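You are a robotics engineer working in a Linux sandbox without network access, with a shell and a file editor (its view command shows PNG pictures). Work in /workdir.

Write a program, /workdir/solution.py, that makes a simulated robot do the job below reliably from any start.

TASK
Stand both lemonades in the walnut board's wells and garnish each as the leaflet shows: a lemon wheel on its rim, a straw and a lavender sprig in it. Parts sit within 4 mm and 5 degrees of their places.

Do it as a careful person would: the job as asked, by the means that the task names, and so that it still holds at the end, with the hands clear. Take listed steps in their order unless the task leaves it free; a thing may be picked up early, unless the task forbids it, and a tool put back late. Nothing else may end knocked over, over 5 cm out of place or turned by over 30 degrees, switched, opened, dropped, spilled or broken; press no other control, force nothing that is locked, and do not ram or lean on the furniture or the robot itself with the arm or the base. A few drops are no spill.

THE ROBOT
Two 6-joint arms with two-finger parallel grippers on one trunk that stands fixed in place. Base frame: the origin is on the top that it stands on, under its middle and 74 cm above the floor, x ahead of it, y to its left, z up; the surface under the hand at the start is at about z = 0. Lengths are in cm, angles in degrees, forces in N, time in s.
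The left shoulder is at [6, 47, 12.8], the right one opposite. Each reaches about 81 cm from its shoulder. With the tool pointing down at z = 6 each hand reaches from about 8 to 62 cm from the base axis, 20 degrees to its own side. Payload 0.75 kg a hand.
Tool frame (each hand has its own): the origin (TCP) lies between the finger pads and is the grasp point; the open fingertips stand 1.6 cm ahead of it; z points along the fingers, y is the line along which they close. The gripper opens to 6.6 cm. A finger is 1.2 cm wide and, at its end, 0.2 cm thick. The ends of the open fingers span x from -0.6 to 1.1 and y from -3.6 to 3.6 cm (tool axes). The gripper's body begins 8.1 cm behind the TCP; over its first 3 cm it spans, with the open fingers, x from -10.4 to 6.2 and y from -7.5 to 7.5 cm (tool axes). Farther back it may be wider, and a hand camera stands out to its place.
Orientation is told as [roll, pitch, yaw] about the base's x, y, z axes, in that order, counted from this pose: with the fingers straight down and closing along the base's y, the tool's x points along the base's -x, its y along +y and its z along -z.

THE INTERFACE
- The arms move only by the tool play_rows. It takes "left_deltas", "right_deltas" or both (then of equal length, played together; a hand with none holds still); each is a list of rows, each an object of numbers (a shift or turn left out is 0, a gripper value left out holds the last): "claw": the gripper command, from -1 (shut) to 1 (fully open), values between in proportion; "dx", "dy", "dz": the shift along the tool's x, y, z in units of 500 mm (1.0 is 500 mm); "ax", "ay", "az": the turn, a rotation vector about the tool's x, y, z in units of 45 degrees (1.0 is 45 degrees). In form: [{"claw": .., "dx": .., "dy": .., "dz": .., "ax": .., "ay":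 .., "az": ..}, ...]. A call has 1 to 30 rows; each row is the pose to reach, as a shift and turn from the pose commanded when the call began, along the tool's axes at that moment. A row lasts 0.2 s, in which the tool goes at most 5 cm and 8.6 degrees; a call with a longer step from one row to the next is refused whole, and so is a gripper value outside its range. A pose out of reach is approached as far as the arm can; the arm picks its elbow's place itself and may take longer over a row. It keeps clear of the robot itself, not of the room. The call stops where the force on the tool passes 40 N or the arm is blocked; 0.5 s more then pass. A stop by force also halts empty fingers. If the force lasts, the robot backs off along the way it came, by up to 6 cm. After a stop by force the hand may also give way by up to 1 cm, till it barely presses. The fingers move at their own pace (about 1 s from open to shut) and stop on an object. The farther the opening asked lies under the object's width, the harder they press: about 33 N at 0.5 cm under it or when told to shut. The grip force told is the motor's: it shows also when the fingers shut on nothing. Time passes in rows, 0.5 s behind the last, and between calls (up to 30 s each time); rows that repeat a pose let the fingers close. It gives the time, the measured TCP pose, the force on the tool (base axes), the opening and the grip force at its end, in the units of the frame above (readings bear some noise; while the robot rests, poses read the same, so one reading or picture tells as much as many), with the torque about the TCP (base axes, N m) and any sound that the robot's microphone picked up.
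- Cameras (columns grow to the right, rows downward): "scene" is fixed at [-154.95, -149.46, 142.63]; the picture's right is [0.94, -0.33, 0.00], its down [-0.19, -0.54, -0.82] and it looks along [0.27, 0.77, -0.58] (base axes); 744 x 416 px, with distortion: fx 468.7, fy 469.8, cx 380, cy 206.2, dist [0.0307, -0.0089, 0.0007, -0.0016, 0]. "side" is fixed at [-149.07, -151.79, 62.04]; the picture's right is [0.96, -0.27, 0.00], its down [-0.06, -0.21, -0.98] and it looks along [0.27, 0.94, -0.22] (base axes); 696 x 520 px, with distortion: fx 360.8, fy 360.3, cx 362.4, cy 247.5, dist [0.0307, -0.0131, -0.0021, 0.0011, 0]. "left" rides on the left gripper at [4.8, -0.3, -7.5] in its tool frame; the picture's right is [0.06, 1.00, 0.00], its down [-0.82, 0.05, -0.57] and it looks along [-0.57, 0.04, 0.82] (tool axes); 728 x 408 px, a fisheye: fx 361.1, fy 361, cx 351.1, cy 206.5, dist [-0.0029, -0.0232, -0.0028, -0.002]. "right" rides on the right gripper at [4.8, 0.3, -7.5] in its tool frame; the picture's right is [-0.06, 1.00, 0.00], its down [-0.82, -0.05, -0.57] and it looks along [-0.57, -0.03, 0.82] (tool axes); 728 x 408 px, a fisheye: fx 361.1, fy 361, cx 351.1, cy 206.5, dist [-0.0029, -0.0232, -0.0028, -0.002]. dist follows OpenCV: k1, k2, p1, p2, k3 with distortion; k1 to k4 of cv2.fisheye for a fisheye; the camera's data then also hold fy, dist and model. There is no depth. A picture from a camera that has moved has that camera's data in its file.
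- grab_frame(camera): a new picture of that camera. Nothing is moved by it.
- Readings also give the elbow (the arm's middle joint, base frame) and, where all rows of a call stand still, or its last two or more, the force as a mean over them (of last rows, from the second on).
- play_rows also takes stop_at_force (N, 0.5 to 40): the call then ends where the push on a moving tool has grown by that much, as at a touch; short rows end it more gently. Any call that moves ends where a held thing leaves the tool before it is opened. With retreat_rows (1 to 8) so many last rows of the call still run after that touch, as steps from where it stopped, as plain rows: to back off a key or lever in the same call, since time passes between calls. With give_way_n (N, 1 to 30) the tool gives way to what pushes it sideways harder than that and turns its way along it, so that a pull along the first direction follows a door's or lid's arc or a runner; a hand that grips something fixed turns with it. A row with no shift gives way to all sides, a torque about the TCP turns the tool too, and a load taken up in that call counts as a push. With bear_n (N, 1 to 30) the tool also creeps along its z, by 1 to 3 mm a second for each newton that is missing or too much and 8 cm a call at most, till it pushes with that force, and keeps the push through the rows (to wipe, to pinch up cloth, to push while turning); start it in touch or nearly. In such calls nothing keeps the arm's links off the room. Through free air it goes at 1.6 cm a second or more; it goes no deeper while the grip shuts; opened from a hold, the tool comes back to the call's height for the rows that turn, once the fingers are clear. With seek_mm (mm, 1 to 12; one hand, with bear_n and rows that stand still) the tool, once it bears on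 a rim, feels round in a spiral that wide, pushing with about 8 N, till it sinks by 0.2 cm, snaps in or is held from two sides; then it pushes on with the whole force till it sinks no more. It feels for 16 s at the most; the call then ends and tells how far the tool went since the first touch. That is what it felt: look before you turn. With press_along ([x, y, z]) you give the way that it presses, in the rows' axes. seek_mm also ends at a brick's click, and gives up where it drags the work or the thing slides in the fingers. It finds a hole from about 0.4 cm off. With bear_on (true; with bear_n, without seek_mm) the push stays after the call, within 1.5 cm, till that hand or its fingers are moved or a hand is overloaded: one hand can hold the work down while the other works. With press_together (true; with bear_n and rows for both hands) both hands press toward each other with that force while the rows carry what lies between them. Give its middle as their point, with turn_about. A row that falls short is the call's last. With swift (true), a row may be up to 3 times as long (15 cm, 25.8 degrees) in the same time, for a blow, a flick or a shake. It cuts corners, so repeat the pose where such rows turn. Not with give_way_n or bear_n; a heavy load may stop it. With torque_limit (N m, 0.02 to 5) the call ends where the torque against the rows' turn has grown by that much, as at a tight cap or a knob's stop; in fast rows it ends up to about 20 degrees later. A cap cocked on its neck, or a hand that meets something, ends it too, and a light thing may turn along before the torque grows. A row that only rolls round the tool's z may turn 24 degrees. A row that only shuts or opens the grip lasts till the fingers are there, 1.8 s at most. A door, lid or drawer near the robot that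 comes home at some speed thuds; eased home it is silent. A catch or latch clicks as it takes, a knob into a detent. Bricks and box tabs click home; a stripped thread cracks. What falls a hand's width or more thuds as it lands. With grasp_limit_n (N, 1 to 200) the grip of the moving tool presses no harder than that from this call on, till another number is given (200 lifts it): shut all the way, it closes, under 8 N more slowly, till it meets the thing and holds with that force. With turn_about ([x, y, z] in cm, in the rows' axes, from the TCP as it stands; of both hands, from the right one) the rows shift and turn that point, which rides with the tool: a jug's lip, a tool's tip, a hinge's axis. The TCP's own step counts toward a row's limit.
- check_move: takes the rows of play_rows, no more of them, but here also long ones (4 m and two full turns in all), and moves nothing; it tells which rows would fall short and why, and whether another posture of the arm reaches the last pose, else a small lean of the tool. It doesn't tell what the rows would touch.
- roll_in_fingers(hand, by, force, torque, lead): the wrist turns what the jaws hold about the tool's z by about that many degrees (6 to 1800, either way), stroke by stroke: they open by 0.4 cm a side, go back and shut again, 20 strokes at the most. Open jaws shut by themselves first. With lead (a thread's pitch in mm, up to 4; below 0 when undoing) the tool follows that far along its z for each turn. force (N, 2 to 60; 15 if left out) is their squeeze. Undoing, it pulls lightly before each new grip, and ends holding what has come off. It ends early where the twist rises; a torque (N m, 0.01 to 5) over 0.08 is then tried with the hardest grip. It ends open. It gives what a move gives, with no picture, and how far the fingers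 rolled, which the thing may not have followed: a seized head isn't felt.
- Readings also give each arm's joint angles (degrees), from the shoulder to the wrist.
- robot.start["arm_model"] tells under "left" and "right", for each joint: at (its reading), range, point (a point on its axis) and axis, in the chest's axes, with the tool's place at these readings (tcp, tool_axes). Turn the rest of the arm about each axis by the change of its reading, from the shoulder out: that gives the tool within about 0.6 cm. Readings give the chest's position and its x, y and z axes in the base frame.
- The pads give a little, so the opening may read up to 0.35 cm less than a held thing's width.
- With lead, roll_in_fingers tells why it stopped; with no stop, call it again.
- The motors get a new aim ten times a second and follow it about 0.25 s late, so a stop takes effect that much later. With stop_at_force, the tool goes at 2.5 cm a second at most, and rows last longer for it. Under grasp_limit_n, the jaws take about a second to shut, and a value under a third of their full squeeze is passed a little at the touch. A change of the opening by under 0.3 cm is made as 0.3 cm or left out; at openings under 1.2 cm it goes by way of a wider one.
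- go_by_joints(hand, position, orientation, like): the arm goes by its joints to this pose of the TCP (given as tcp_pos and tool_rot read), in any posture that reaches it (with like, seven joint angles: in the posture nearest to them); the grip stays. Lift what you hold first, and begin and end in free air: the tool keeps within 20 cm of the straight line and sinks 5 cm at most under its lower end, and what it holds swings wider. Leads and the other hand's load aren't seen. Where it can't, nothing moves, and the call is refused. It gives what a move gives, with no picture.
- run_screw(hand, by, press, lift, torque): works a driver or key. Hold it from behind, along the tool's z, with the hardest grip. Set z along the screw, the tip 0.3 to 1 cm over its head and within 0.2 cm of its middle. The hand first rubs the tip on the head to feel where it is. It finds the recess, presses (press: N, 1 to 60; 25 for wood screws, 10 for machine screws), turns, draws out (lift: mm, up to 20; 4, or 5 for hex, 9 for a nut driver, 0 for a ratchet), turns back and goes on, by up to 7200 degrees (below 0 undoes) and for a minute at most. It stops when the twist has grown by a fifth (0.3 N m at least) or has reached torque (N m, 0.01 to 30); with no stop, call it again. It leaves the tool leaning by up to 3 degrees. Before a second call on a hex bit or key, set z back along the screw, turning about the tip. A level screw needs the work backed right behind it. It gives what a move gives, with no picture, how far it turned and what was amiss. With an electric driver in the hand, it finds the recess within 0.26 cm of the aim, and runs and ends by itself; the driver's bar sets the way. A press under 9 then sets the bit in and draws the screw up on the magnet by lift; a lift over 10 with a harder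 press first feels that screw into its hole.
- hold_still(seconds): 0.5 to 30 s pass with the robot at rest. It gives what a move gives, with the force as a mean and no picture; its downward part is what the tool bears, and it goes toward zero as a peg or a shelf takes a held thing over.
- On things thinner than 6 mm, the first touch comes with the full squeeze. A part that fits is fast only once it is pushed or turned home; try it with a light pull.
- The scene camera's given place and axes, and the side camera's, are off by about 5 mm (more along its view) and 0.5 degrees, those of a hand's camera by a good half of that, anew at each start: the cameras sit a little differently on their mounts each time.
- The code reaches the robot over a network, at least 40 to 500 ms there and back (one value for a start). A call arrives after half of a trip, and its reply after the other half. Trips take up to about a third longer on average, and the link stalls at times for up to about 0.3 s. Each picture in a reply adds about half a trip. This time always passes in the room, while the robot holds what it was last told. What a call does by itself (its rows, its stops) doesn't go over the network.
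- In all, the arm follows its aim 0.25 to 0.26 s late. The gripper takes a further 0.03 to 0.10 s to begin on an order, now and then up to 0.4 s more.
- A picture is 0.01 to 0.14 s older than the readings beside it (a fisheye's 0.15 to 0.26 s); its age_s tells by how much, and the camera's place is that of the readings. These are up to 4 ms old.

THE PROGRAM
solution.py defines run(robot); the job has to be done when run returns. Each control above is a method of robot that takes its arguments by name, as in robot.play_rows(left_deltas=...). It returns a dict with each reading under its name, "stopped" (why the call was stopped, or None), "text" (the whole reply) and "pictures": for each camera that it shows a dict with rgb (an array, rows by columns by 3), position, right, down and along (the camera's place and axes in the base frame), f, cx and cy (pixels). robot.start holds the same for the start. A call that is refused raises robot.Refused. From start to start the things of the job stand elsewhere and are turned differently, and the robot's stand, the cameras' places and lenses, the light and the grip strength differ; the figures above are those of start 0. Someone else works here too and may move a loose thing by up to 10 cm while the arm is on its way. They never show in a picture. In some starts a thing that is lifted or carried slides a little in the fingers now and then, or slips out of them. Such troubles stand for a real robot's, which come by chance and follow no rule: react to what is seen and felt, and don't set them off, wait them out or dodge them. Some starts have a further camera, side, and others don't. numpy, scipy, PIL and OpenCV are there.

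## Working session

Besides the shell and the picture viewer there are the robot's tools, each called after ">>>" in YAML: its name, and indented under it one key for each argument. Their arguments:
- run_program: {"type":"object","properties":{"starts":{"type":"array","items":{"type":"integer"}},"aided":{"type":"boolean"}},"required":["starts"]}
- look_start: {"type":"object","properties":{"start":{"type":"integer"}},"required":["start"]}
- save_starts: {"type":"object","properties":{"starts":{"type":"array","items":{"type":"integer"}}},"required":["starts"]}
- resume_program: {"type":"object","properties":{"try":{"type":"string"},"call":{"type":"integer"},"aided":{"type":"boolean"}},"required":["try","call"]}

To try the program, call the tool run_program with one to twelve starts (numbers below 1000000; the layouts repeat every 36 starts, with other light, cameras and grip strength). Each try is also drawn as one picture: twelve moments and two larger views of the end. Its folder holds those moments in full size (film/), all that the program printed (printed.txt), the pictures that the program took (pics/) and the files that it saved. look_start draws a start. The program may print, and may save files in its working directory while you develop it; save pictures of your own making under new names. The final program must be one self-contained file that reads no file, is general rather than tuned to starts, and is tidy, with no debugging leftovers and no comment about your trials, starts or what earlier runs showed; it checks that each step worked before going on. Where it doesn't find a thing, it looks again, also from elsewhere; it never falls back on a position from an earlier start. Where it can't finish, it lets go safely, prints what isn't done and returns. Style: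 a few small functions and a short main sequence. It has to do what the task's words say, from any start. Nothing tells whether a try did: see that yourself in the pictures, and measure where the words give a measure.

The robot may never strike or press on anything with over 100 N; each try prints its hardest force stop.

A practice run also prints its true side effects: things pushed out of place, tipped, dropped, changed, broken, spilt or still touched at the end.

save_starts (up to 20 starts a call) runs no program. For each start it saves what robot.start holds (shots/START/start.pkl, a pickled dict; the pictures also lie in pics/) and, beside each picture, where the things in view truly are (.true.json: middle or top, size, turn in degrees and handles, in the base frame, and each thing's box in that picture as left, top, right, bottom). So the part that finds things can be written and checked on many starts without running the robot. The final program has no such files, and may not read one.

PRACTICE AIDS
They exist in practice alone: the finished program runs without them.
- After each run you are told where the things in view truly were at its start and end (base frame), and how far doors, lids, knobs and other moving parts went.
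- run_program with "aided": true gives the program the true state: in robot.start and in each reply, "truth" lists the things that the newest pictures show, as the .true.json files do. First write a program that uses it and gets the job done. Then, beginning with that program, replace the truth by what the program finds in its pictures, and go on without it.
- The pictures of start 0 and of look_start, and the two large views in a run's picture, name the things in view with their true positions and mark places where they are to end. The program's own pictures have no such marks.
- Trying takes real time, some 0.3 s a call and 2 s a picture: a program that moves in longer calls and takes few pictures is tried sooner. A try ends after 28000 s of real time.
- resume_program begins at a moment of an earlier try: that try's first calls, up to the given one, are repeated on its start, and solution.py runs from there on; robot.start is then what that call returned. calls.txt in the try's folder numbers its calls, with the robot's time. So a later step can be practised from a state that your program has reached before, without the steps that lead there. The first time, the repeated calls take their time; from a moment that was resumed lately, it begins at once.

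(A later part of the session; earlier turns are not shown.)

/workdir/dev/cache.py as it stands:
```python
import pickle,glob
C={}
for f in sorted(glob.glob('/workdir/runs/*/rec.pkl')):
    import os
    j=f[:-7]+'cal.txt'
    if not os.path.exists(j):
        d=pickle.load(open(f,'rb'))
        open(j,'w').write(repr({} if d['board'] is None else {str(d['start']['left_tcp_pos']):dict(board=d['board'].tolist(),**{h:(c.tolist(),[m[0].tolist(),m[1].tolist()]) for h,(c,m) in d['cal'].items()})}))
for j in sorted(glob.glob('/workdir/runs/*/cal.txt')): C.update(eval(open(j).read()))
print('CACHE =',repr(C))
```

```bash
cd /workdir; cat src/e_plan.py src/f_cell.py dev/devkit.py dev/mk.sh
```

```text
# ---------------------------------------------------------------- planning
# Obstacles are upright cylinders, one a row: [x, y, radius, bottom, top].

TABLE = np.array([[0, 0, 300, -50, 0.0]])
MAST = np.array([[0, 0, 5.2, 0, 11], [0, 0, 2.6, 0, 90]])
LEAFLET_ZONE = np.array([[131 + 0.7 * z, 0, 100, 0, z + 3] for z in range(0, 25, 4)])
UNSURVEYED = np.array([[0, 0, 300, 0, 23.0]])
RANDOM = np.random.default_rng(1)


def as_obstacles(centres, radii):
    radii = np.broadcast_to(radii, len(centres))
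    return np.c_[centres[:, :2], radii, centres[:, 2] - radii, centres[:, 2] + radii]


def distance_to(obstacles, points):
    """How far each point is from the nearest obstacle; below 0 inside one."""
    x, y, z = points.astype(np.float32).reshape(-1, 3).T
    nearest = np.full(len(x), 1e3, np.float32)
    for ox, oy, radius, bottom, top in obstacles.tolist():
        side, over = np.sqrt((x - ox) ** 2 + (y - oy) ** 2) - radius, np.maximum(bottom - z, z - top)
        corner = np.sqrt(np.maximum(side, 0) ** 2 + np.maximum(over, 0) ** 2)
        nearest = np.minimum(nearest, corner + np.minimum(np.maximum(side, over), 0))
    return nearest.reshape(points.shape[:-1])


def clearance(arm, poses, obstacles, gap=None):
    centres, radii = arm.balls(poses, gap)
    return np.min(distance_to(obstacles, centres) - radii, -1)


def joint_room(arm, poses):
    """Degrees to the nearest joint limit."""
    q = arm.joints(poses)
    return np.minimum(q - JOINT_LOW, JOINT_HIGH - q).min(-1)


def route(arm, goal, obstacles, upright=False, wish=3.0):
    """Corners of a clear way to the goal. If upright, the tool leans no more than at its two ends."""
    start = arm.pose
    ends = clearance(arm, np.array([start, goal]), obstacles)
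    room = min(0, *joint_room(arm, np.array([start, goal]))) - 1.5

    def cost(paths):
        steps = np.linalg.norm(np.diff(paths, axis=1) * [1, 1, 1, 0.15, 0.15, 0.15], axis=-1)
        run = np.pad(np.cumsum(steps, 1), ((0, 0), (1, 0)))
        allowed = np.minimum(wish, np.minimum(ends[0] + 0.15 * run, ends[1] + 0.15 * (run[:, -1:] - run)))
        clear = clearance(arm, paths, obstacles)
        strain = np.maximum(room - joint_room(arm, paths), 0).max(1)
        strain += np.abs(np.diff(arm.joints(paths), axis=1)).max((1, 2)) > 90
        tight = np.maximum(allowed - clear, 0)
        safe = (strain == 0) & np.all(clear > np.minimum(allowed - 0.25, 0.9), 1)
        return run[:, -1] + 30 * tight.max(1) ** 2 + 60 * np.mean(tight, 1) + 20 * strain + 100 * ~safe, safe

    direct = polyline([start, goal], 1, 3)
    price, safe = cost(direct[None])
    if safe[0] and price[0] < np.linalg.norm((goal - start) * [1, 1, 1, 0.15, 0.15, 0.15]) + 3:
        return [goal]
    spread = np.array([6, 6, 5, 25, 10, 8]) * ([1, 1, 1, 1, 0, 0] if upright else 1)
    for attempt in range(3):
        lifted = np.linspace(start, goal, 3) + np.multiply.outer([0, 4, 8, 13, 18], [0, 0, 1, 0, 0, 0])[:, None]
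        elite = np.vstack([lifted, np.linspace(start, goal, 5)[None, 1:4]])
        for scale in np.geomspace(1 + attempt / 2, 0.12, 9):
            noise = RANDOM.normal(size=(130, 3, 6)) * (RANDOM.random((130, 3, 1)) < 0.6)
            vias = np.vstack([elite, elite[RANDOM.integers(len(elite), size=130)] + noise * spread * scale])
            corners = np.concatenate([np.tile(start, (len(vias), 1, 1)), vias, np.tile(goal, (len(vias), 1, 1))], 1)
            paths = np.linspace(corners[:, :-1], corners[:, 1:], 8, endpoint=False, axis=2).reshape(len(vias), -1, 6)
            elite = vias[np.argsort(cost(np.concatenate([paths, corners[:, -1:]], 1))[0])[:10]]
        for vias in elite:
            if cost(polyline([start, *vias, goal], 0.8, 3)[None])[1][0]:
                return [*vias, goal]
    raise Trouble(f"no clear way for the {arm.hand} arm")


def travel(arm, goal, obstacles, upright=False):
    if not arm.move(*route(arm, goal, obstacles, upright), step=2.0 if len(arm.load) else 2.8):
        raise Trouble(f"the {arm.hand} arm was stopped on its way: {arm.reply['stopped']}")


def vantages(arm, points, distance, obstacles, screens=None, room=2.5, count=5000):
    """Random clear poses from which the hand's camera has all the points in its picture, and the camera's places."""
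    eye = View(arm.picture, (np.zeros(3), np.eye(3)), arm.true_mount(), arm.gap)
    angles = RANDOM.uniform([-175, -35, -50], [175, 65, 50], (count, 3)) + [-65 * SIDE[arm.hand], 0, 0]
    R = axes_of(np.pad(angles, ((0, 0), (3, 0))))
    rays = eye.rays(RANDOM.uniform([0.25, 0.1], [0.75, 0.8], (count, 2)) * eye.size)
    target = eye.p + rays * RANDOM.uniform(*distance, (count, 1))
    poses = np.c_[points.mean(0) - np.einsum("nij,nj->ni", R, target), angles]
    pixels = eye.pixels((points - poses[:, None, :3]) @ R)
    keep = (joint_room(arm, poses) > 2) & np.all(eye.holds(pixels, 14) & eye.shows(pixels), 1)
    poses, eyes = poses[keep], (poses[:, :3] + R @ eye.p)[keep]
    if len(poses):
        keep = clearance(arm, poses, obstacles) > room
        if screens is not None:
            keep &= distance_to(screens, np.linspace(eyes[:, None], points, 24)[1:-1]).min((0, 2)) > 0
        poses, eyes = poses[keep], eyes[keep]
    return poses, eyes


def effort(arm, poses):
    return np.linalg.norm((poses - arm.pose) * [1, 1, 1, 0.15, 0.15, 0.15], axis=-1)


def go_to_best(arm, poses, scores, obstacles, upright=False):
    """Travel to the best of some poses to which there is a way."""
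    for i in np.argsort(-scores)[:4]:
        try:
            corners = route(arm, poses[i], obstacles, upright)
        except Trouble:
            continue
        if not arm.move(*corners, step=2.0 if len(arm.load) else 2.8):
            raise Trouble(f"the {arm.hand} arm was stopped on its way: {arm.reply['stopped']}")
        return poses[i]
    raise Trouble(f"the {arm.hand} arm has no clear way to where it is needed")


# ---------------------------------------------------------------- the work place

class Cell:
    """Both arms and all that is known about the things on the table."""

    def __init__(self, robot):
        self.arms = self.left, self.right = Arm(robot, "left"), Arm(robot, "right")
        self.board, self.things, self.views = None, {}, []

    def obstacles(self, arm, *ignored):
        other = self.arms[arm is self.left]
        rows = [TABLE, MAST, LEAFLET_ZONE, as_obstacles(*other.balls(other.pose))]
        rows += [shape for name, shape in self.things.items() if name not in ignored]
        return np.vstack(rows)

    def screens(self, arm, *ignored):
        """What may stand in the line of sight of an arm's camera."""
        return self.obstacles(arm, "unsurveyed", *ignored)[1:]

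    def park(self, arm):
        side = SIDE[arm.hand]
        travel(arm, np.array([19, 38 * side, 33, -50 * side, 10, 0.0]), self.obstacles(arm))


def board_corners(board):
    return np.r_[board[:2], BOARD_TOP] + rounded_outline(BOARD_HALF, BOARD_CORNER, 16)[0] @ about(Z, board[2]).T


def first_sighting(cell, arm):
    """Look for the board from one high place after another."""
    side = SIDE[arm.hand]
    for pose in ([19, 26, 31, -88, -5, 0], [24, 22, 30, -80, -8, 0], [15, 24, 31, -95, -5, 0], [16, 34, 34, -85, 0, 0]):
        travel(arm, np.array(pose, float) * [1, side, 1, side, 1, 1], cell.obstacles(arm))
        view = arm.look()
        sighting = board_sighting(view, spot_board(view))
        if sighting:
            return view, sighting
    raise Trouble("the board is not to be seen")


def calibrate_arm(cell, arm, sightings, count=9):
    """Photograph the board from postures that differ as much as can be, and fit the arm's errors to that."""
    view, sighting = first_sighting(cell, arm)
    views = []
    for _ in range(2 * count):
        views.append(view)
        if sighting:
            sightings.append((arm, view.q, sighting[1]))
            arm.mount = fit_mount(views, arm.given_mount)
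            cell.board = calibrate(cell.arms, sightings, sighting[0] if cell.board is None else cell.board)
        taken = np.array([q for owner, q, _ in sightings if owner is arm])
        if len(taken) >= count:
            cell.views += [arm.view_of(view.picture, view.gap) for view in views]
            return
        obstacles = cell.obstacles(arm)
        poses, _ = vantages(arm, board_corners(cell.board), (36, 52), obstacles, cell.screens(arm), 3.0, 20000)
        novelty = np.linalg.norm((arm.joints(poses)[:, None] - [v.q for v in views]) * [2, 1.5, 1, 1, 1, 0.4], axis=-1)
        go_to_best(arm, poses, novelty.min(1) - 0.3 * effort(arm, poses), obstacles)
        view = arm.look()
        sighting = board_sighting(view, [cell.board] + spot_board(view, 1))
    raise Trouble("the board was seen too seldom to calibrate the arm")


def get_ready(cell):
    """Raise both hands and calibrate both arms."""
    cell.things["unsurveyed"] = UNSURVEYED
    for arm in cell.arms:
        back = 6 * unit((shoulder(arm.hand) - arm.pose[:3])[:2])
        arm.move(np.r_[arm.pose[:2] + back, 30.5, arm.pose[3:]])
        cell.park(arm)
    sightings = []
    for arm in (cell.right, cell.left):
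        calibrate_arm(cell, arm, sightings)
        cell.park(arm)


# ======== development only
import pickle, time, traceback, io
np.set_printoptions(precision=2, suppress=True, linewidth=200)
OUT = []; REC = []; CTX = {}
def say(*a):
    s = io.StringIO(); print(*a, file=s); OUT.append('%6.1f ' % CTX.get('t', 0) + s.getvalue().rstrip())
class Spy:
    """Records every call."""
    def __init__(s, robot): s.robot, s.start, s.n, s.Refused = robot, robot.start, 0, robot.Refused
    def __getattr__(s, name):
        def call(**kw):
            r = getattr(s.robot, name)(**kw); s.n += 1
            if 'time_s' in r: CTX['t'] = r['time_s']
            if r.get('truth'): CTX['truth'] = r['truth']
            odd = {k: v for k, v in r.items() if v and ('reach' in k or 'sound' in k or 'short' in k or k == 'stopped' or 'heard' in k or 'micro' in k)}
            if odd: say('!!', s.n, name, odd)
            return r
        return call
_look = Arm.look
def _spy_look(self):
    v = _look(self)
    REC.append(dict(hand=self.hand, picture=v.picture, tool=v.tool, mount=self.true_mount(), gap=v.gap, q=v.q, n=self.robot.n,
                    truth=CTX.get('truth'), tag=CTX.get('tag', ''), reply={k: x for k, x in self.reply.items() if k not in ('pictures', 'truth', 'text')}))
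    return v
Arm.look = _spy_look
def truth(cell, fresh=True):
    """True things in the cell's frame."""
    if fresh: cell.left.robot.grab_frame(camera='scene')
    T = CTX['truth']
    if 'gauge' not in CTX:
        b = [t for t in T if 'board' in t['name']][0]
        a = wrap(cell.board[2] - b['yaw'], 0, 180); R = about(Z, a)
        CTX['gauge'] = a, R, np.r_[cell.board[:2], 0] - R @ np.r_[b['centre'][:2], 0]
    a, R, d = CTX['gauge']; out = {}
    for t in T:
        k = {'walnut': 'board', 'slim': 'glass', 'slit': 'wheel', 'copper': 'straw', 'cut': 'sprig', 'white': 'vase', 'bamboo': 'holder', 'steel': 'dish'}.get(t['name'].split()[0], t['name'])
        out.setdefault(k, []).append(np.r_[R @ t['centre'] + d, t['yaw'] + a, t['tilt']])
    return out
def dev_run(robot, body):
    CTX['truth'] = robot.start.get('truth'); spy = Spy(robot); t0 = time.time()
    cell = Cell(spy)
    try: body(cell)
    except Exception: say(traceback.format_exc()); print('CRASH', OUT[-1][-300:])
    say('real %.0f s' % (time.time() - t0))
    open('out.txt', 'w').write('\n'.join(OUT) + '\n')
    start = {k: v for k, v in robot.start.items()}
    pickle.dump(dict(rec=REC, start=start, gauge=CTX.get('gauge'), board=cell.board, keep=CTX.get('keep'),
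                     cal={a.hand: (a.calibration, a.mount) for a in cell.arms}), open('rec.pkl', 'wb'))
def true_things(cell):
    T=truth(cell);th=cell.things;th.clear();b=cell.board
    th['board']=np.array([[*(b[:2]+s*heading(b[2])[:2]),7.5,0,1.7] for s in(-6.5,0,6.5)])
    for i,g in enumerate(T['glass']): th[f'glass{i}']=np.array([[*g[:2],2.9,0,g[2]+7.5]])
    for i,g in enumerate(T['vase']): th[f'vase{i}']=np.array([[*g[:2],2.5,0,7]])
    for i,g in enumerate(T['straw']): th[f'straw{i}']=np.array([[*g[:2],.5,0,20.6]])
    for i,g in enumerate(T['sprig']):
        d=about(Z,g[3])@about(Y,g[4])@Z;th[f'sprig{i}']=as_obstacles(g[:3]+np.arange(-3,11,1.5)[:,None]*d,1.6)
    for k,hl,r,z in(('holder',3,3.5,5),('dish',2.7,4.6,3.6)):
        g=T[k][0];th[k]=np.array([[*(g[:2]+s*hl*heading(g[3])[:2]),r,0,z] for s in(-1,1)])
    for i,g in enumerate(T['wheel']): th[f'wheel{i}']=np.array([[*(g[:2]+s*heading(g[3])[:2]),.6,0,g[2]+2.5-abs(s)*.4] for s in(-2,-1,0,1,2)])
    return T
def observe(cell,arm,pts,dist,direction,*ign,tag=''):
    obs=cell.obstacles(arm);poses,eyes=vantages(arm,pts,dist,obs,None,2.5,20000)
    go_to_best(arm,poses,dot(unit(eyes-pts.mean(0)),unit(np.array(direction,float))),obs);CTX['tag']=tag
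    return arm.look()
def state(a): return f"pose {a.pose} F {a.reply[a.hand+'_ft_force']} gap {a.gap} grip {a.reply[a.hand+'_gripper_force']}"

def fast_ready(cell):
    key=str(cell.left.robot.start['left_tcp_pos'])
    if key not in CACHE: return get_ready(cell)
    c=CACHE[key];cell.board=np.array(c['board']);cell.things['unsurveyed']=UNSURVEYED
    for a in cell.arms:
        a.calibration=np.array(c[a.hand][0]);a.mount=tuple(map(np.array,c[a.hand][1]))
        back = 6 * unit((shoulder(a.hand) - a.pose[:3])[:2]);a.move(np.r_[a.pose[:2] + back, 30.5, a.pose[3:]]);cell.park(a)
#!/bin/bash
# usage: mk.sh experiment.py  -> solution.py with the dev kit
cd /workdir; (cat src/[a-y]_*.py dev/devkit.py; python3 dev/cache.py; cat dev/$1) > solution.py; python3 -m py_compile solution.py
```

```bash
cd /workdir; cat dev/ex5.py dev/lib.py dev/rec.py dev/data.py dev/t_survey.py dev/cache.py dev/sheet.py dev/tools_layout.py; cat shots/3/pics/000_scene.true.json | head -60; ls runs shots/3 shots/3/pics
```

```text
TIP=np.array([.35,0,1.2]);UP=np.array([0,0,1,0,0,0.])
def at(point,angles,local=TIP):
    p=np.zeros(np.shape(angles)[:-1]+(6,));p[...,3:]=angles;p[...,:3]=point-axes_of(p)@local;return p
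def choose(arm,cell,point,angles,ign,lift,gap=None,prefer=0):
    P=at(point,np.array(angles,float));obs=cell.obstacles(arm,*ign)
    c=np.minimum(clearance(arm,P,obs,gap),clearance(arm,P+lift*UP,obs,gap));c[np.minimum(joint_room(arm,P),joint_room(arm,P+lift*UP))<1]=-9
    i=np.argmax(np.minimum(c,3)+prefer);say('choose',P[i],'clear',c[i]);return P[i]
def snap(arm,tag): CTX['tag']=tag;return arm.look()
def glass_test(cell,T,i,well):
    L,R=cell.arms;g=T['glass'][i];name=f'glass{i}';yaws=np.arange(-150,30,10.)
    p=choose(L,cell,g[:3]+4*Z,[[y,30,0] for y in yaws],[name],7,None,-.01*abs(yaws+80))
    travel(L,p+7*UP,cell.obstacles(L));L.settle(p+5*UP);snap(L,'glass above');L.settle(p)
    L.grip(0,30);foot=axes_of(L.pose).T@(np.r_[g[:2],0]-L.pose[:3]);ax=axes_of(L.pose).T@Z
    L.move(p+4*UP,step=.7);del cell.things[name];L.load=np.array([[*(foot+ax*h),3.1] for h in(2.8,5,8,11)])
    ang=[bearing(well-shoulder('left')),30,0];q=at(well+2.6*Z,ang,foot)
    travel(L,q,cell.obstacles(L),True);L.settle(q)
    t=truth(cell)['glass'][i];say(state(L),'true-well',t-np.r_[well+Z*7.5,0,0])
    L.move(q-1.9*UP,step=.2);say(state(L),'true-well',truth(cell)['glass'][i]-np.r_[well+Z*7.5,0,0])
    L.grip(6.6);L.load=L.load[:0];L.move(L.pose+7*UP,step=1);say('true-well',truth(cell)['glass'][i]-np.r_[well+Z*7.5,0,0])
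    cell.things[name]=np.array([[*well[:2],2.9,0,15.8]])
def wheel_test(cell,T,i,k,side,pitch,force,off):
    L,R=cell.arms;w=T['wheel'][i];name=f'wheel{i}';R.grip(2.6)
    p=choose(R,cell,w[:3]+1.3*Z,[[w[3],pitch,0]],[name,'dish'],5)
    travel(R,p+7*UP,cell.obstacles(R));snap(R,'wheel above');R.settle(p+3.5*UP);snap(R,'wheel above');R.settle(p);snap(R,'wheel around')
    R.grip(0,force);snap(R,'wheel held');say('wheel held',state(R),truth(cell)['wheel'][i]-w)
    loc=axes_of(R.pose).T@(w[:3]-R.pose[:3])
    for z in(1,2,4):
        R.move(p+z*UP,step=.3);say(z,state(R),truth(cell)['wheel'][i]-w)
    snap(R,'wheel lifted');del cell.things[name];R.load=np.array([[*loc,2.5]])
    g=truth(cell)['glass'][k];out=side*heading(cell.board[2]);seat=np.r_[g[:2],15.8]+2.8*out
    q=at(seat+3.6*Z,[cell.board[2],pitch,0],loc);say('room',joint_room(R,q))
    travel(R,q+2*UP,cell.obstacles(R));snap(R,'wheel over');R.settle(q);snap(R,'wheel over')
    def rel():
        t=truth(cell)['wheel'];t=min(t,key=lambda a:np.linalg.norm(a[:3]-seat));return np.r_[about(Z,cell.board[2]).T@(t[:3]-seat),wrap(t[3]-cell.board[2],0,180),t[4]]
    say(state(R),rel())
    observe(cell,L,seat+2*Z+3*ring(8),(14,20),heading(cell.board[2]+90)+.1*Z,tag='watch wheel')
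    q[:2]-=(about(Z,cell.board[2])@(rel()[:3]-[off,0,0]))[:2];R.settle(q,.06);say(state(R),rel())
    for z in(1,2,3,3.7,4.1,4.4):
        R.move(q-z*UP,step=.2);say(z,state(R),rel());snap(L,'watch wheel')
    snap(R,'wheel down');R.grip(2.4);R.load=R.load[:0];say('open',state(R),rel());R.move(R.pose+4*UP,step=.7);snap(R,'wheel left');snap(L,'watch wheel');say(rel(),truth(cell)['glass'][k]-g)
    cell.things[name]=np.array([[*(seat+s*out)[:2],.6,13,18.2-abs(s)*.4] for s in(-2,-1,0,1,2)]);cell.park(L)
def stick_test(cell,arm,kind,i,k,height,force,place,lean):
    T=truth(cell);s=T[kind][i];name=f'{kind}{i}';length={'straw':20,'sprig':23}[kind];other=cell.arms[arm is cell.left];arm.grip(3.5)
    d=Z if kind=='straw' else about(Z,s[3])@about(Y,s[4])@Z
    if kind=='sprig':
        v=min(T['vase'],key=lambda v:np.linalg.norm(v[:2]-s[:2]));h=unit(np.r_[s[:2]-v[:2],0]);d=np.cos(np.radians(s[4]))*Z+np.sin(np.radians(s[4]))*h;say('lean dir',bearing(h),s)
    foot=s[:3]-length/2*d;S=turn(unit(np.cross(Z,d))*np.degrees(np.arccos(d[2])))
    yaws=np.arange(-90,91,10.)-65*SIDE[arm.hand]
    ang=[pose_of(arm.hand,Z,S@axes_of(np.array([0,0,0,y,60,0.])))[3:] for y in yaws]
    p=choose(arm,cell,foot+height*d,ang,[name],8,None,-.01*abs(yaws+65*SIDE[arm.hand]));back=np.r_[-axes_of(p)[:,2],0,0,0]
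    travel(arm,p+6*back,cell.obstacles(arm));snap(arm,kind+' ahead');arm.settle(p+3*back);snap(arm,kind+' ahead');arm.settle(p);snap(arm,kind+' around')
    arm.grip(0,force);snap(arm,kind+' held');say(kind,'held',state(arm),truth(cell)[kind][i]-s)
    loc=axes_of(arm.pose).T@(foot-arm.pose[:3]);ax=axes_of(arm.pose).T@d
    arm.move(p+8*np.r_[d,0,0,0],step=.5);snap(arm,kind+' lifted');say(state(arm),truth(cell)[kind][i]-s)
    del cell.things[name];arm.load=np.array([[*(loc+ax*h),.7] for h in np.arange(0.7,length,1.5)])
    g=truth(cell)['glass'][k];tgt=np.r_[g[:2],17.5]+place;obs=cell.obstacles(arm)
    Q=at(tgt,np.array([[y,60,0] for y in yaws]),loc);c=np.minimum(clearance(arm,Q-15*UP,cell.obstacles(arm,f'glass{k}','board'),3),.8)+.01*np.minimum(joint_room(arm,Q),20);c[joint_room(arm,Q)<1]=-9
    q=Q[np.argmax(c)];say('place',q,c.max());travel(arm,q,obs);arm.settle(q);snap(arm,kind+' over')
    def rel(): return truth(cell)[kind][i]-np.r_[tgt[:2],length/2,0,0]
    say(state(arm),rel());observe(cell,other,tgt+np.array([[0,0,-6],[0,0,16.]]),(28,40),heading(cell.board[2]-90)*.5-Y*SIDE[arm.hand]+.1*Z,tag='watch '+kind)
    for z in(5,12,14.5,15.2,15.8):
        arm.move(q-z*UP,step=.6);say(z,state(arm),rel())
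    snap(arm,kind+' down');snap(other,'watch '+kind)
    arm.grip(2.5);arm.load=arm.load[:0];say('open',rel());arm.move(arm.pose+5*np.r_[-axes_of(q)[:,2],0,0,0],step=.7);arm.wait(2);snap(arm,kind+' left');snap(other,'watch '+kind);say('left',rel())
    cell.things[name]=np.array([[*g[:2],3,15,length+2]]);cell.park(arm);cell.park(other)
def body(cell):
    fast_ready(cell);L,R=cell.arms
    T=true_things(cell);W=wells_of(cell.board);n=heading(cell.board[2]-90)
    glass_test(cell,T,0,W[1]);glass_test(cell,T,1,W[0]);cell.park(L)
    wheel_test(cell,T,0,1,1,40,5,0);wheel_test(cell,T,1,0,-1,30,5,0.2);cell.park(R);R.grip(6.6)
    stick_test(cell,R,'straw',1,1,18,15,.9*n,0);stick_test(cell,R,'straw',0,0,18,15,.9*n,0)
    stick_test(cell,L,'sprig',0,0,20,4,-.8*n,0);stick_test(cell,L,'sprig',1,1,17,4,-.8*n,0)
def run(robot): dev_run(robot,body)
import glob,pickle,sys,time,os
for f in sorted(glob.glob('/workdir/src/[a-y]_*.py')): exec(compile(open(f).read(),f,'exec'))
np.set_printoptions(precision=2,suppress=True,linewidth=200)
class Fake:
    def __init__(s,start): s.start=start
exec(open('/workdir/dev/lib.py').read())
exec(open('/workdir/dev/sheet.py').read().split("if __name__")[0])
def load(run):
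    d=pickle.load(open(glob.glob(f'/workdir/runs/{run}*/rec.pkl')[0],'rb'))
    cell=Cell(Fake(d['start'])); cell.board=d['board']
    for a in cell.arms: a.calibration,a.mount=d['cal'][a.hand]
    views=[]
    for r in d['rec']:
        v=cell.arms[r['hand']=='right'].view_of(r['picture'],r['gap']); v.tag,v.hand,v.truth,v.reply=r['tag'],r['hand'],r['truth'],r['reply']; views.append(v)
    return d,cell,views
KEY={'walnut': 'board', 'slim': 'glass', 'slit': 'wheel', 'copper': 'straw', 'cut': 'sprig', 'white': 'vase', 'bamboo': 'holder', 'steel': 'dish'}
def in_cell(d,T):
    a,R,s=d['gauge'];out={}
    for t in T: out.setdefault(KEY.get(t['name'].split()[0],t['name']),[]).append(np.r_[R@t['centre']+s,t['yaw']+a,t['tilt']])
    return out
def draw(view,curves,zoom=3,box=None,size=None,flip=True,gain=1.0,text=''):
    """curves: list of (points, colour)"""
    px=[view.pixels(np.asarray(c[0]).reshape(-1,3)) for c in curves]
    if box is None:
        allp=np.vstack(px); c=(allp.min(0)+allp.max(0))/2
        if size is None: size=(200,140)
        box=(c-np.array(size)/2).round().astype(int).tolist()+list(size)
    x,y,w,h=box
    M=np.array([[zoom,0,-x*zoom],[0,zoom,-y*zoom]],float)
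    im=cv2.warpAffine(np.clip(view.picture['rgb'][...,::-1]*gain,0,255).astype(np.uint8),M,(int(w*zoom),int(h*zoom)),flags=cv2.INTER_CUBIC)
    for p,c in zip(px,curves):
        for u in (p-[x,y])*zoom:
            if np.all(np.abs(u)<1e4): cv2.circle(im,tuple((u*16).astype(int).tolist()),16,c[1],-1,cv2.LINE_AA,4)
    if flip: im=im[::-1,::-1].copy()
    if text: cv2.putText(im,text,(4,16),0,0.5,(0,255,0),1,cv2.LINE_AA)
    return im
def overlay(view,things,zoom=3,size=(200,200),reach=.1,text='',gain=1.2):
    cur=[]
    for t in things:
        pts,sl,g,c=find_edges(view,t,reach);ok=np.abs(g)<1.2
        cur+=[(pts[ok],(0,255,0)),(pts[~ok],(0,0,255))]
    if not sum(len(c[0]) for c in cur): cur=[(things[0].p[None],(255,0,0))]
    return draw(view,cur,zoom,size=size,text=text,gain=gain)
exec(open('/workdir/dev/rec.py').read())
def old_runs():
    """(name, start, {hand:[pictures]})"""
    for d in sorted(glob.glob('/workdir/runs/00[45]_*')):
        L=pickle.load(open(d+'/log.pkl','rb'));F=pickle.load(open(d+'/fits.pkl','rb'))
        yield d[-8:],L[0][1],{h:[f[2] for f in F if f[0]==h][1:] for h in SIDE}
    d=pickle.load(open('/workdir/runs/009_start3/rec.pkl','rb'))
    yield 'start3',d['start'],{h:[r['picture'] for r in d['rec'][:18] if r['hand']==h] for h in SIDE}
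def calibrated(start,pics):
    arms=[Arm(Fake(start),h) for h in SIDE];S=[];board=None
    for a in arms[::-1]:
        fit_mount(a,[a.view_of(p,6.6) for p in pics[a.hand][:6]])
        for p in pics[a.hand]:
            v=a.view_of(p,6.6);n=sum(s[0] is a for s in S)
            s=sight_board(v,spot_board(v) if n<1 else [board]+spot_board(v,1))
            if s:
                S.append((a,v.q,s[1]))
                if n<2: board=calibrate(arms,S,s[0] if board is None else board)
    board=calibrate(arms,S,board)
    return arms,board,[a.view_of(p,6.6) for a in arms for p in pics[a.hand]]
def cached():
    f='/tmp/cached.pkl'
    if not os.path.exists(f):
        out=[]
        for name,start,pics in old_runs():
            arms,board,W=calibrated(start,pics);out.append((name,start,pics,[(a.calibration,a.mount) for a in arms],board.p,board.R))
        pickle.dump(out,open(f,'wb'))
    for name,start,pics,cal,p,R in pickle.load(open(f,'rb')):
        arms=[Arm(Fake(start),h) for h in SIDE]
        for a,c in zip(arms,cal): a.calibration,a.mount=c
        yield name,start,arms,Board(p,R),[a.view_of(p,6.6) for a in arms for p in pics[a.hand]]
exec(open('/workdir/dev/data.py').read())
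KINDS=((Glass,'glass',(-14,-5),(45,48),7.5),(Sprig,'sprig',(-14,-5),(45,48),11.5),(Wheel,'wheel',(-14,-48),(48,5),0),(Straw,'straw',(-14,-48),(48,5),10))
def gauged(tr,board):
    tb=[t for t in tr if 'board' in t['name']][0];a=wrap(bearing(board.R[:,0])-tb['yaw'],0,180);R=about(Z,a)
    return in_cell(dict(gauge=(a,R,board.p-R@np.r_[tb['centre'][:2],0])),tr),a
def report(W,tr,board,kinds=KINDS):
    T,a=gauged(tr,board);print('   gauge yaw %.2f'%a)
    for kind,k,lo,hi,c in kinds:
        F=spot(kind,W,lo,hi);s=f'   {k:6}'
        for f in F:
            th=f.things[0];m=th.place(c*Z);t=min(T[k],key=lambda t:np.linalg.norm(t[:3]-m));e=m-t[:3]
            s+=(' [%5.2f %5.2f %5.2f]'%tuple(e) if np.linalg.norm(e)<4 else ' FALSE')+(' y%.1f'%wrap(bearing(th.R[:,0])-t[3],0,180) if k=='wheel' else ' t%.0f'%np.degrees(np.arccos(th.R[2,2])) if k=='sprig' else '')+' %.2f'%(f.hits.sum()/(f.shown.sum()+30))
        print(s)
if __name__=='__main__':
  for name,start,pics in old_runs():
    arms,board,W=calibrated(start,pics);print(name,end='');report(W,start['truth'],board)
import pickle,glob
C={}
for f in sorted(glob.glob('/workdir/runs/*/rec.pkl')):
    import os
    j=f[:-7]+'cal.txt'
    if not os.path.exists(j):
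        d=pickle.load(open(f,'rb'))
        open(j,'w').write(repr({} if d['board'] is None else {str(d['start']['left_tcp_pos']):dict(board=d['board'].tolist(),**{h:(c.tolist(),[m[0].tolist(),m[1].tolist()]) for h,(c,m) in d['cal'].items()})}))
for j in sorted(glob.glob('/workdir/runs/*/cal.txt')): C.update(eval(open(j).read()))
print('CACHE =',repr(C))
import sys,glob,cv2,numpy as np
def sheet(files,out,cols=3,scale=1.0,flip=True):
    t=[]
    for f in files:
        im=cv2.imread(f) if isinstance(f,str) else f
        if isinstance(f,str):
            if flip and ('left' in f or 'right' in f): im=im[::-1,::-1].copy()
            im=cv2.resize(im,(728,408))
            cv2.putText(im,f.split('/')[-1][:-4],(5,18),0,0.6,(0,255,0),2)
        if scale!=1: im=cv2.resize(im,None,fx=scale,fy=scale,interpolation=cv2.INTER_AREA)
        t.append(im)
    while len(t)%cols: t.append(t[0]*0)
    cv2.imwrite(out,np.vstack([np.hstack(t[i:i+cols]) for i in range(0,len(t),cols)]))
if __name__=='__main__':
    sheet(sys.argv[4:],sys.argv[1],int(sys.argv[2]),float(sys.argv[3]))
import json, pickle, numpy as np, cv2
W=330;H=330
tiles=[]
for s in range(36):
    th=json.load(open(f'shots/{s}/pics/000_scene.true.json'))['things']
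    d=pickle.load(open(f'shots/{s}/start.pkl','rb'))
    im=np.full((260,W,3),255,np.uint8)
    k=3.0
    def P(x,y): return (int(W/2-y*k),int(200-x*k))
    for t in th:
        c=t['centre'];sz=t['size'];a=np.radians(t['yaw'])
        R=np.array([[np.cos(a),-np.sin(a)],[np.sin(a),np.cos(a)]])
        col={'wal':(30,60,120),'sli':(200,0,200),'cop':(0,120,255),'cut':(0,160,0),'lea':(128,128,128),'whi':(0,0,0),'bam':(0,180,180),'ste':(255,0,0)}[t['name'][:3]]
        if 'wheel' in t['name']: col=(0,0,255)
        if 'glass' in t['name'] or 'vase' in t['name']:
            cv2.circle(im,P(*c[:2]),int(sz[0]/2*k),col,1);continue
        pts=[P(*(np.array(c[:2])+R@np.array([i*sz[0]/2,j*sz[1]/2]))) for i,j in((1,1),(1,-1),(-1,-1),(-1,1))]
        cv2.polylines(im,[np.array(pts)],True,col,1)
    for h in('left','right'):
        cv2.drawMarker(im,P(*d[h+'_tcp_pos'][:2]),(0,0,0),cv2.MARKER_CROSS,6)
        cv2.circle(im,P(*d['arm_model'][h]['point'][1][:2]),12,(0,0,0),2)
    cv2.drawMarker(im,P(0,0),(0,0,0),cv2.MARKER_TILTED_CROSS,6)
    cv2.putText(im,f"{s} n={len(th)} {'side' if 'side' in d['pictures'] else ''}",(5,15),0,0.5,(0,0,0))
    cv2.rectangle(im,(0,0),(W-1,259),(0,0,0))
    tiles.append(im)
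for n in range(2):
    cv2.imwrite(f'/tmp/lay{n}.png',np.vstack([np.hstack(tiles[n*20+i*5:n*20+i*5+5]) for i in range(4)] if n==0 else [np.hstack(tiles[20+i*4:20+i*4+4]) for i in range(4)]))
{"time_s": 0.0, "things": [{"name": "walnut serving board", "centre": [18.0, 4.5, 0.9], "size": [25.0, 12.0, 1.7], "yaw": -93.0, "tilt": 0, "foot_top_z": [0.0, 1.7], "box": [162, 182, 199, 212]}, {"name": "slim lemonade glass", "centre": [5.2, 10.1, 7.5], "size": [5.8, 5.8, 15.0], "yaw": -68.0, "tilt": 0, "foot_top_z": [0.0, 15.0], "box": [178, 181, 198, 209]}, {"name": "slit lemon wheel", "centre": [20.1, -21.1, 3.2], "size": [5.0, 0.7, 4.9], "yaw": 9.0, "tilt": 0, "foot_top_z": [0.8, 5.7], "box": [195, 164, 203, 171]}, {"name": "copper straw", "centre": [33.7, -22.4, 10.6], "size": [0.8, 0.8, 20.0], "yaw": -70.0, "tilt": 0, "foot_top_z": [0.6, 20.6], "box": [169, 139, 180, 162]}, {"name": "cut lavender sprig", "centre": [29.3, 18.6, 11.2], "size": [1.2, 1.2, 23.0], "yaw": -89.0, "tilt": 23, "foot_top_z": [0.3, 22.0], "box": [128, 174, 138, 205]}, {"name": "slim lemonade glass", "centre": [7.5, 26.5, 7.5], "size": [5.8, 5.8, 15.0], "yaw": -72.0, "tilt": 0, "foot_top_z": [0.0, 15.0], "box": [152, 200, 176, 229]}, {"name": "slit lemon wheel", "centre": [21.0, -26.6, 3.2], "size": [5.0, 0.7, 4.9], "yaw": 9.0, "tilt": 0, "foot_top_z": [0.8, 5.7]}, {"name": "copper straw", "centre": [35.6, -27.7, 10.6], "size": [0.8, 0.8, 20.0], "yaw": -70.0, "tilt": 0, "foot_top_z": [0.6, 20.6], "box": [172, 135, 183, 157]}, {"name": "cut lavender sprig", "centre": [15.7, 32.7, 11.2], "size": [1.2, 1.2, 23.0], "yaw": -91.0, "tilt": 23, "foot_top_z": [0.3, 22.1], "box": [130, 193, 142, 224]}, {"name": "leaflet", "centre": [48.0, 12.8, 13.3], "size": [42.0, 19.3, 26.5], "yaw": -103.0, "tilt": 0, "foot_top_z":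 [0.0, 26.5], "box": [46, 140, 164, 229]}, {"name": "white bud vase", "centre": [28.6, 21.1, 3.5], "size": [5.0, 5.0, 7.0], "yaw": -88.0, "tilt": 0, "foot_top_z": [0.0, 7.0], "box": [134, 202, 147, 217]}, {"name": "steel garnish dish", "centre": [23.8, -23.3, 1.8], "size": [12.0, 7.0, 3.6], "yaw": -81.0, "tilt": 0, "foot_top_z": [0.0, 3.6], "box": [186, 159, 203, 175]}, {"name": "bamboo straw holder", "centre": [34.6, -25.0, 2.5], "size": [11.0, 5.5, 5.0], "yaw": -70.0, "tilt": 0, "foot_top_z": [0.0, 5.0], "box": [174, 155, 190, 171]}, {"name": "white bud vase", "centre": [14.6, 35.0, 3.5], "size": [5.0, 5.0, 7.0], "yaw": -89.0, "tilt": 0, "foot_top_z": [0.0, 7.0], "box": [140, 223, 153, 235]}]}runs:
003_start28
004_start0
005_start12
005_start19
005_start2
005_start24
005_start28
005_start6
006_start6
007_start15
008_start3
009_start3
010_start3

shots/3:
pics
start.pkl

shots/3/pics:
000_left.json
000_left.png
000_left.true.json
000_right.json
000_right.png
000_right.true.json
000_scene.json
000_scene.png
000_scene.true.json
000_side.json
000_side.png
000_side.true.json
```

View /workdir/start0/pics/000_scene.png

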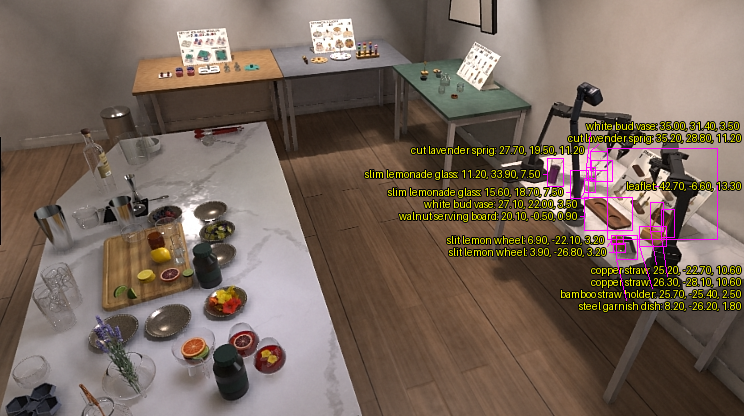

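```bash
cd /workdir; python3 dev/tools_layout.py; ls /tmp/lay*.png; ls runs/010_start3 runs/010_start3/film; cat runs/010_start3/out.txt | cut -c1-200 | head -120
```

```text
/tmp/lay0.png
/tmp/lay1.png
runs/010_start3:
calls.txt
film
film.png
out.txt
pics
printed.txt
rec.pkl
solution.py

runs/010_start3/film:
00_0s.png
01_152s.png
02_254s.png
03_357s.png
04_427s.png
05_467s.png
06_521s.png
07_551s.png
08_594s.png
09_625s.png
10_634s.png
11_659s.png
   9.8 choose [  5.02  10.45  12.71 -80.    30.     0.  ] clear 4.022835445404053
  43.5 pose [ 17.53  -1.12  15.12 -76.65  30.04   0.16] F [0.2, 0.6, -3.5] gap 5.55 grip 22.3 true-well [  0.21  -0.01   2.   -65.3    2.  ]
  46.7 pose [ 17.57  -1.27  13.88 -76.42  30.66  -0.04] F [0.3, 0.8, 4.3] gap 5.55 grip 22.4 true-well [  0.21  -0.01   0.8  -64.3    1.  ]
  51.3 true-well [  0.11   0.09   0.8  -64.3    0.  ]
  51.3 choose [  7.23  26.74  12.71 -40.    30.     0.  ] clear 3.032851982116699
  84.5 pose [ 18.13  10.9   15.15 -71.77  29.62  -0.06] F [-0.2, -1.2, -3.9] gap 5.52 grip 21.6 true-well [   0.09    0.11    2.4  -104.3     0.  ]
  87.8 pose [ 18.22  10.82  13.56 -71.46  30.13  -0.  ] F [0.7, -0.6, 0.6] gap 5.52 grip 21.8 true-well [   0.09    0.11    0.8  -104.3     1.  ]
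  92.3 true-well [   0.09    0.11    0.8  -104.3     0.  ]
  98.1 choose [ 19.31 -21.19   5.64   8.7   40.     0.  ] clear 2.0247902870178223
 119.1 wheel held pose [ 19.2  -21.14   5.63   8.94  39.91   0.01] F [0.6, 0.1, 0.3] gap 0.59 grip 5.1 [ 0.1 -0.1  0.1  0.   0. ]
 121.8 1 pose [ 19.3  -21.24   6.61   8.62  39.6    0.14] F [0.4, 1.1, 0.1] gap 0.59 grip 4.4 [ 0.1 -0.2  1.1  0.   0. ]
 124.0 2 pose [ 19.32 -21.26   7.68   8.31  40.04   0.2 ] F [-0.8, 0.2, -0.7] gap 0.59 grip 4.3 [ 0.2 -0.2  2.2  0.   0. ]
 126.9 4 pose [ 19.3  -21.26   9.68   8.39  39.96   0.1 ] F [-0.2, 0.4, 0.0] gap 0.59 grip 4.3 [ 0.1 -0.2  4.2  0.   0. ]
 128.5 room 25.859574215951362
 140.5 pose [18.35 12.78 21.82 86.75 39.94 -0.17] F [0.8, -0.5, -0.4] gap 0.59 grip 4.4 [-0.3   0.13  3.5   0.    0.  ]
 148.7 pose [18.55 13.06 21.85 86.85 39.94 -0.05] F [-1.1, -2.9, -1.3] gap 0.59 grip 4.6 [0.   0.05 3.6  0.   0.  ]
 151.4 1 pose [18.48 13.06 20.64 86.21 39.95  0.52] F [0.4, -0.5, 0.2] gap 0.59 grip 4.3 [0.   0.05 2.4  0.   0.  ]
 155.5 2 pose [18.46 12.98 19.76 86.6  39.75  0.26] F [0.4, 1.2, 0.4] gap 0.59 grip 4.5 [-0.1   0.04  1.5   0.    0.  ]
 159.5 3 pose [18.6  12.93 18.73 86.4  39.65  0.07] F [-0.8, -1.7, -1.0] gap 0.59 grip 4.4 [-0.09 -0.06  0.5   0.    0.  ]
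 163.5 3.7 pose [18.52 12.95 18.04 87.   39.96 -0.06] F [0.3, -0.4, 0.0] gap 0.59 grip 4.6 [-0.1   0.04 -0.2   1.    0.  ]
 167.0 4.1 pose [18.6  13.06 18.01 86.9  40.36 -0.17] F [0.1, -1.9, 0.5] gap 0.59 grip 4.4 [ 0.01 -0.05 -0.3   0.    0.  ]
 170.7 4.4 pose [18.52 12.99 17.74 86.62 39.96  0.22] F [-0.6, -4.5, -1.6] gap 0.59 grip 4.3 [-0.1   0.04 -0.4   0.    2.  ]
 175.9 open pose [18.53 13.11 17.78 86.62 40.16  0.21] F [0.0, 0.0, 0.6] gap 2.39 grip 0.1 [-0.1   0.04 -0.4   0.    2.  ]
 181.4 [-0.1   0.04 -0.4   0.    2.  ] [0. 0. 0. 0. 0.]
 187.9 choose [ 20.38 -26.66   5.71   8.7   30.     0.  ] clear 4.061602306365967
 208.3 wheel held pose [ 20.34 -26.71   5.64   8.44  29.88   0.2 ] F [1.0, 0.1, -0.3] gap 0.62 grip 5.2 [ 0.1 -0.1  0.   0.   0. ]
 210.9 1 pose [ 20.36 -26.72   6.71   8.93  29.94   0.06] F [0.1, -1.1, 0.6] gap 0.62 grip 4.4 [ 0.1 -0.2  1.1  1.   0. ]
 213.2 2 pose [ 20.26 -26.71   7.69   9.02  29.96  -0.05] F [0.2, -0.8, -0.6] gap 0.62 grip 4.7 [-0.  -0.2  2.1  1.   0. ]
 216.1 4 pose [ 20.42 -26.6    9.66   9.    30.08   0.03] F [-0.4, -0.1, -0.3] gap 0.62 grip 5.5 [ 0.1 -0.   4.1  1.   0. ]
 217.6 room 29.12060721159491
 236.0 pose [17.48 -4.59 21.45 86.55 29.38  0.23] F [-0.8, 0.3, 0.3] gap 0.62 grip 5.1 [-0.4  -0.07  3.2   0.    1.  ]
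 251.2 pose [17.35 -3.97 21.69 87.05 29.88  0.13] F [0.4, -0.1, 0.2] gap 0.62 grip 4.8 [0.29 0.07 3.4  1.   0.  ]
 253.7 1 pose [17.46 -3.87 20.62 86.46 29.77  0.11] F [0.7, 3.0, 1.1] gap 0.62 grip 5.3 [ 0.3  -0.03  2.3   0.    1.  ]
 257.5 2 pose [17.41 -4.01 19.78 86.57 29.78  0.03] F [0.6, -0.1, 0.2] gap 0.62 grip 5.4 [ 0.2  -0.04  1.5   0.    1.  ]
 261.6 3 pose [17.39 -4.02 18.61 86.68 29.59  0.06] F [-0.3, 0.2, 0.5] gap 0.62 grip 4.4 [ 0.2  -0.04  0.3   0.    2.  ]
 265.2 3.7 pose [17.37 -4.06 17.91 86.7  29.6   0.19] F [-1.0, -2.0, 0.6] gap 0.62 grip 4.9 [ 0.09  0.06 -0.4   0.    1.  ]
 268.7 4.1 pose [17.47 -3.97 17.71 86.69 30.1  -0.11] F [-1.4, -3.3, 0.4] gap 0.62 grip 5.1 [ 0.1  -0.04 -0.4   0.    1.  ]
 272.1 4.4 pose [17.51 -3.93 17.7  87.09 30.31 -0.17] F [-0.9, -3.9, 4.4] gap 0.65 grip 5.8 [ 0.1  -0.14 -0.4   0.    2.  ]
 277.4 open pose [17.73 -3.95 17.66 86.7  30.21  0.03] F [-0.8, -1.4, 0.9] gap 2.42 grip 0.0 [ 0.1  -0.04 -0.4  -2.    2.  ]
 282.8 [ 0.1  -0.04 -0.4  -2.    2.  ] [ 0.1 -0.1  0.  -1.   0. ]
 297.8 choose [ 34.9  -28.58  19.5   65.    60.    -0.  ] clear 3.5011174201965334
 322.1 straw held pose [ 34.85 -28.52  19.39  64.31  59.84   0.76] F [0.3, -1.3, -0.9] gap 0.68 grip 18.2 [ 0.1 -0.   0.   0.   1. ]
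 328.6 pose [ 34.94 -28.66  27.42  64.97  59.69  -0.23] F [0.4, -0.7, 0.9] gap 0.68 grip 18.0 [ 0.2 -0.2  8.   0.   0. ]
 328.6 place [ 19.51   9.7   36.28 125.    60.     0.  ] 0.12363636493682867
 347.8 pose [ 19.63   9.75  36.24 124.68  60.02   0.26] F [0.0, -0.5, -1.4] gap 0.68 grip 17.9 [ -0.    -0.35  17.2  -10.3    1.  ]
 356.6 5 pose [ 19.75  10.01  30.49 123.97  59.95   1.21] F [3.4, 6.2, 1.5] gap 0.68 grip 18.2 [  0.1   -0.15  11.5  -10.3    1.  ]
 360.4 12 pose [ 19.7    9.91  24.34 124.93  59.97  -0.21] F [1.5, 2.5, -0.6] gap 0.68 grip 17.9 [  0.1   -0.15   5.3  -10.3    0.  ]
 363.1 14.5 pose [ 19.47   9.58  21.87 124.98  59.78   0.01] F [-1.2, -1.4, -0.5] gap 0.68 grip 18.1 [ -0.1   -0.55   2.9  -10.3    0.  ]
 365.0 15.2 pose [ 19.47   9.5   21.35 125.48  60.06  -0.58] F [-1.5, -3.3, -2.3] gap 0.68 grip 18.0 [ -0.1   -0.55   2.4  -10.3    0.  ]
 366.9 15.8 pose [ 19.5    9.59  21.09 126.66  60.42  -1.65] F [-1.9, -4.1, -0.8] gap 0.68 grip 18.1 [ -0.    -0.45   2.1  -10.3    0.  ]
 372.5 open [  0.3    0.05   2.   -10.3    3.  ]
 381.1 left [  0.01   1.45   1.9  -10.3   10.  ]
 391.8 choose [ 33.03 -23.27  19.5   65.    60.    -0.  ] clear 7.310650062561035
 420.1 straw held pose [ 33.1  -23.38  19.37  64.75  59.78   0.32] F [1.0, 1.5, 0.4] gap 0.68 grip 16.4 [ 0.2 -0.1  0.   0.   1. ]
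 426.6 pose [ 33.16 -23.38  27.66  64.94  60.25  -0.15] F [-0.2, 1.1, 0.5] gap 0.68 grip 15.9 [ 0.3 -0.   8.3  0.   1. ]
 426.6 place [ 19.47  -2.09  36.26 145.    60.     0.  ] 0.1142792701721192
 439.6 pose [ 19.54  -2.03  36.29 145.08  60.08  -0.35] F [1.3, 0.9, 1.6] gap 0.68 grip 15.7 [ 0.3  -0.05 17.3   9.7   0.  ]
 450.8 5 pose [ 19.59  -1.93  31.   144.61  60.1    0.35] F [-0.2, -1.3, -1.1] gap 0.68 grip 15.7 [ 0.4  -0.06 12.    9.7   1.  ]
 454.7 12 pose [ 19.44  -2.17  24.3  145.35  59.94  -0.31] F [-2.4, -2.9, -1.1] gap 0.68 grip 16.1 [ 0.3  -0.25  5.3   9.7   0.  ]
 457.1 14.5 pose [ 19.46  -2.07  21.77 145.3   59.91  -0.36] F [-1.9, -1.8, -1.3] gap 0.68 grip 15.9 [ 0.3  -0.15  2.8   9.7   0.  ]
 459.1 15.2 pose [ 19.55  -2.    21.06 144.91  59.85   0.03] F [-0.1, -0.1, -0.1] gap 0.68 grip 16.2 [ 0.4  -0.16  2.1   9.7   0.  ]
 461.0 15.8 pose [ 19.45  -1.9   20.98 145.52  60.8   -0.99] F [1.6, 1.1, 4.7] gap 0.68 grip 16.5 [ 0.4  -0.06  2.    8.7   1.  ]
 466.4 open [ 0.7  -0.96  2.    8.7   5.  ]
 475.2 left [-0.11 -1.45  1.9  10.7   8.  ]
 489.4 lean dir -81.55478861285677 [ 28.91  18.44  11.2  -88.3   24.  ]
 489.4 choose [ 29.12  15.37  20.13 -71.33  36.6    8.3 ] clear 4.234729862213134
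 513.4 sprig held pose [ 29.1   15.37  19.97 -71.17  36.52   8.19] F [0.6, -0.7, 0.0] gap 0.96 grip 7.4 [-0.1  0.   0.  -2.   0. ]
 520.0 pose [ 29.6   12.07  27.33 -71.23  36.45   8.41] F [0.6, -1.2, 0.6] gap 0.96 grip 7.7 [ 0.48 -3.3   7.3  -2.    0.  ]
 520.0 place [ 16.36  -0.81  38.25 -55.    60.     0.  ] -2.6599209308624268
 531.0 pose [ 16.41  -0.83  38.26 -55.1   60.18   0.16] F [-0.2, -1.5, 2.5] gap 0.96 grip 7.4 [  0.2   -0.14  17.5  -79.3    0.  ]
 541.0 5 pose [ 16.39  -0.9   32.97 -55.52  59.69   0.41] F [-0.1, -3.4, 1.1] gap 0.96 grip 7.8 [ -0.    -0.14  12.2  -79.3    1.  ]
 544.9 12 pose [ 16.41  -0.84  26.23 -54.31  59.92  -0.4 ] F [0.1, -0.7, -0.7] gap 0.96 grip 7.5 [ -0.    -0.04   5.4  -79.3    1.  ]
 547.5 14.5 pose [ 16.43  -0.67  23.59 -54.7   59.83  -0.  ] F [-0.7, 1.1, -1.8] gap 0.96 grip 8.0 [ -0.     0.06   2.8  -79.3    1.  ]
 549.1 15.2 pose [ 16.38  -0.79  23.1  -54.74  60.23  -0.03] F [0.3, 1.2, 0.2] gap 0.96 grip 7.8 [ -0.1   -0.04   2.3  -79.3    1.  ]
 551.0 15.8 pose [ 16.3   -1.    22.79 -55.37  60.4   -0.14] F [0.8, -1.5, 3.7] gap 0.96 grip 8.4 [ -0.2   -0.24   2.   -80.3    1.  ]
 556.3 open [  0.2   -0.24   2.   -80.3    3.  ]
 565.0 left [  0.2   -0.24   2.   -80.3    3.  ]
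 576.2 lean dir -60.82506187216618 [ 15.89  32.71  11.2  -92.3   24.  ]
 576.2 choose [ 16.83  31.15  17.4  -63.41  36.04  -2.1 ] clear 9.146447372436523
 593.6 sprig held pose [ 16.88  31.14  17.38 -63.46  36.07  -2.14] F [-0.9, 0.6, 0.6] gap 1.08 grip 2.9 [ 0.1 -0.   0.   0.   0. ]
 600.1 pose [ 18.46  28.34  24.51 -63.25  35.76  -2.25] F [0.5, -0.5, -0.7] gap 1.08 grip 3.2 [ 1.59 -2.71  7.1   0.    0.  ]
 600.1 place [  18.08   11.29   35.39 -135.     60.      0.  ] -2.6842665672302246
 615.7 pose [  18.07   11.28   35.41 -134.48   59.98   -0.7 ] F [0.9, -0.4, 1.2] gap 1.08 grip 3.4 [   0.5    -0.04   17.3  -159.3     2.  ]
 625.1 5 pose [  18.11   11.31   30.22 -134.55   59.86   -0.4 ] F [0.2, -0.7, 0.5] gap 1.08 grip 3.1 [   0.4    -0.04   12.1  -159.3     0.  ]
 629.0 12 pose [  18.08   11.34   23.3  -134.79   59.91   -0.41] F [-0.6, 0.7, 0.3] gap 1.08 grip 3.5 [   0.3    -0.04    5.2  -159.3     0.  ]
 631.5 14.5 pose [  18.05   10.91   22.3  -134.44   61.95    0.61] F [1.5, 0.7, 14.6] gap 1.08 grip 2.9 [   0.2    -0.74    4.2  -158.3     2.  ]
 633.8 15.2 pose [  18.13   10.85   22.26 -136.23   61.82    2.67] F [-0.3, 3.4, 29.8] gap 1.12 grip 4.2 [   0.39   -0.84    4.2  -158.3     2.  ]
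 635.7 !! 455 play_rows {'stopped': 'stopped in row 4 (left hand): the force on the tool passed its limit at 46 N (the readings are from after the stop); the commanded pose is now the measured one'}
 635.7 15.8 pose [  18.14   10.76   22.38 -136.95   62.18    3.49] F [-0.7, -0.4, 1.9] gap 1.08 grip 3.2 [   0.39   -0.94    4.3  -158.3     3.  ]
 641.0 open [   0.4    -0.34    1.9  -158.3     6.  ]
 649.7 left [   2.      0.85    1.5  -156.3    18.  ]
 659.2 real 647 s
```

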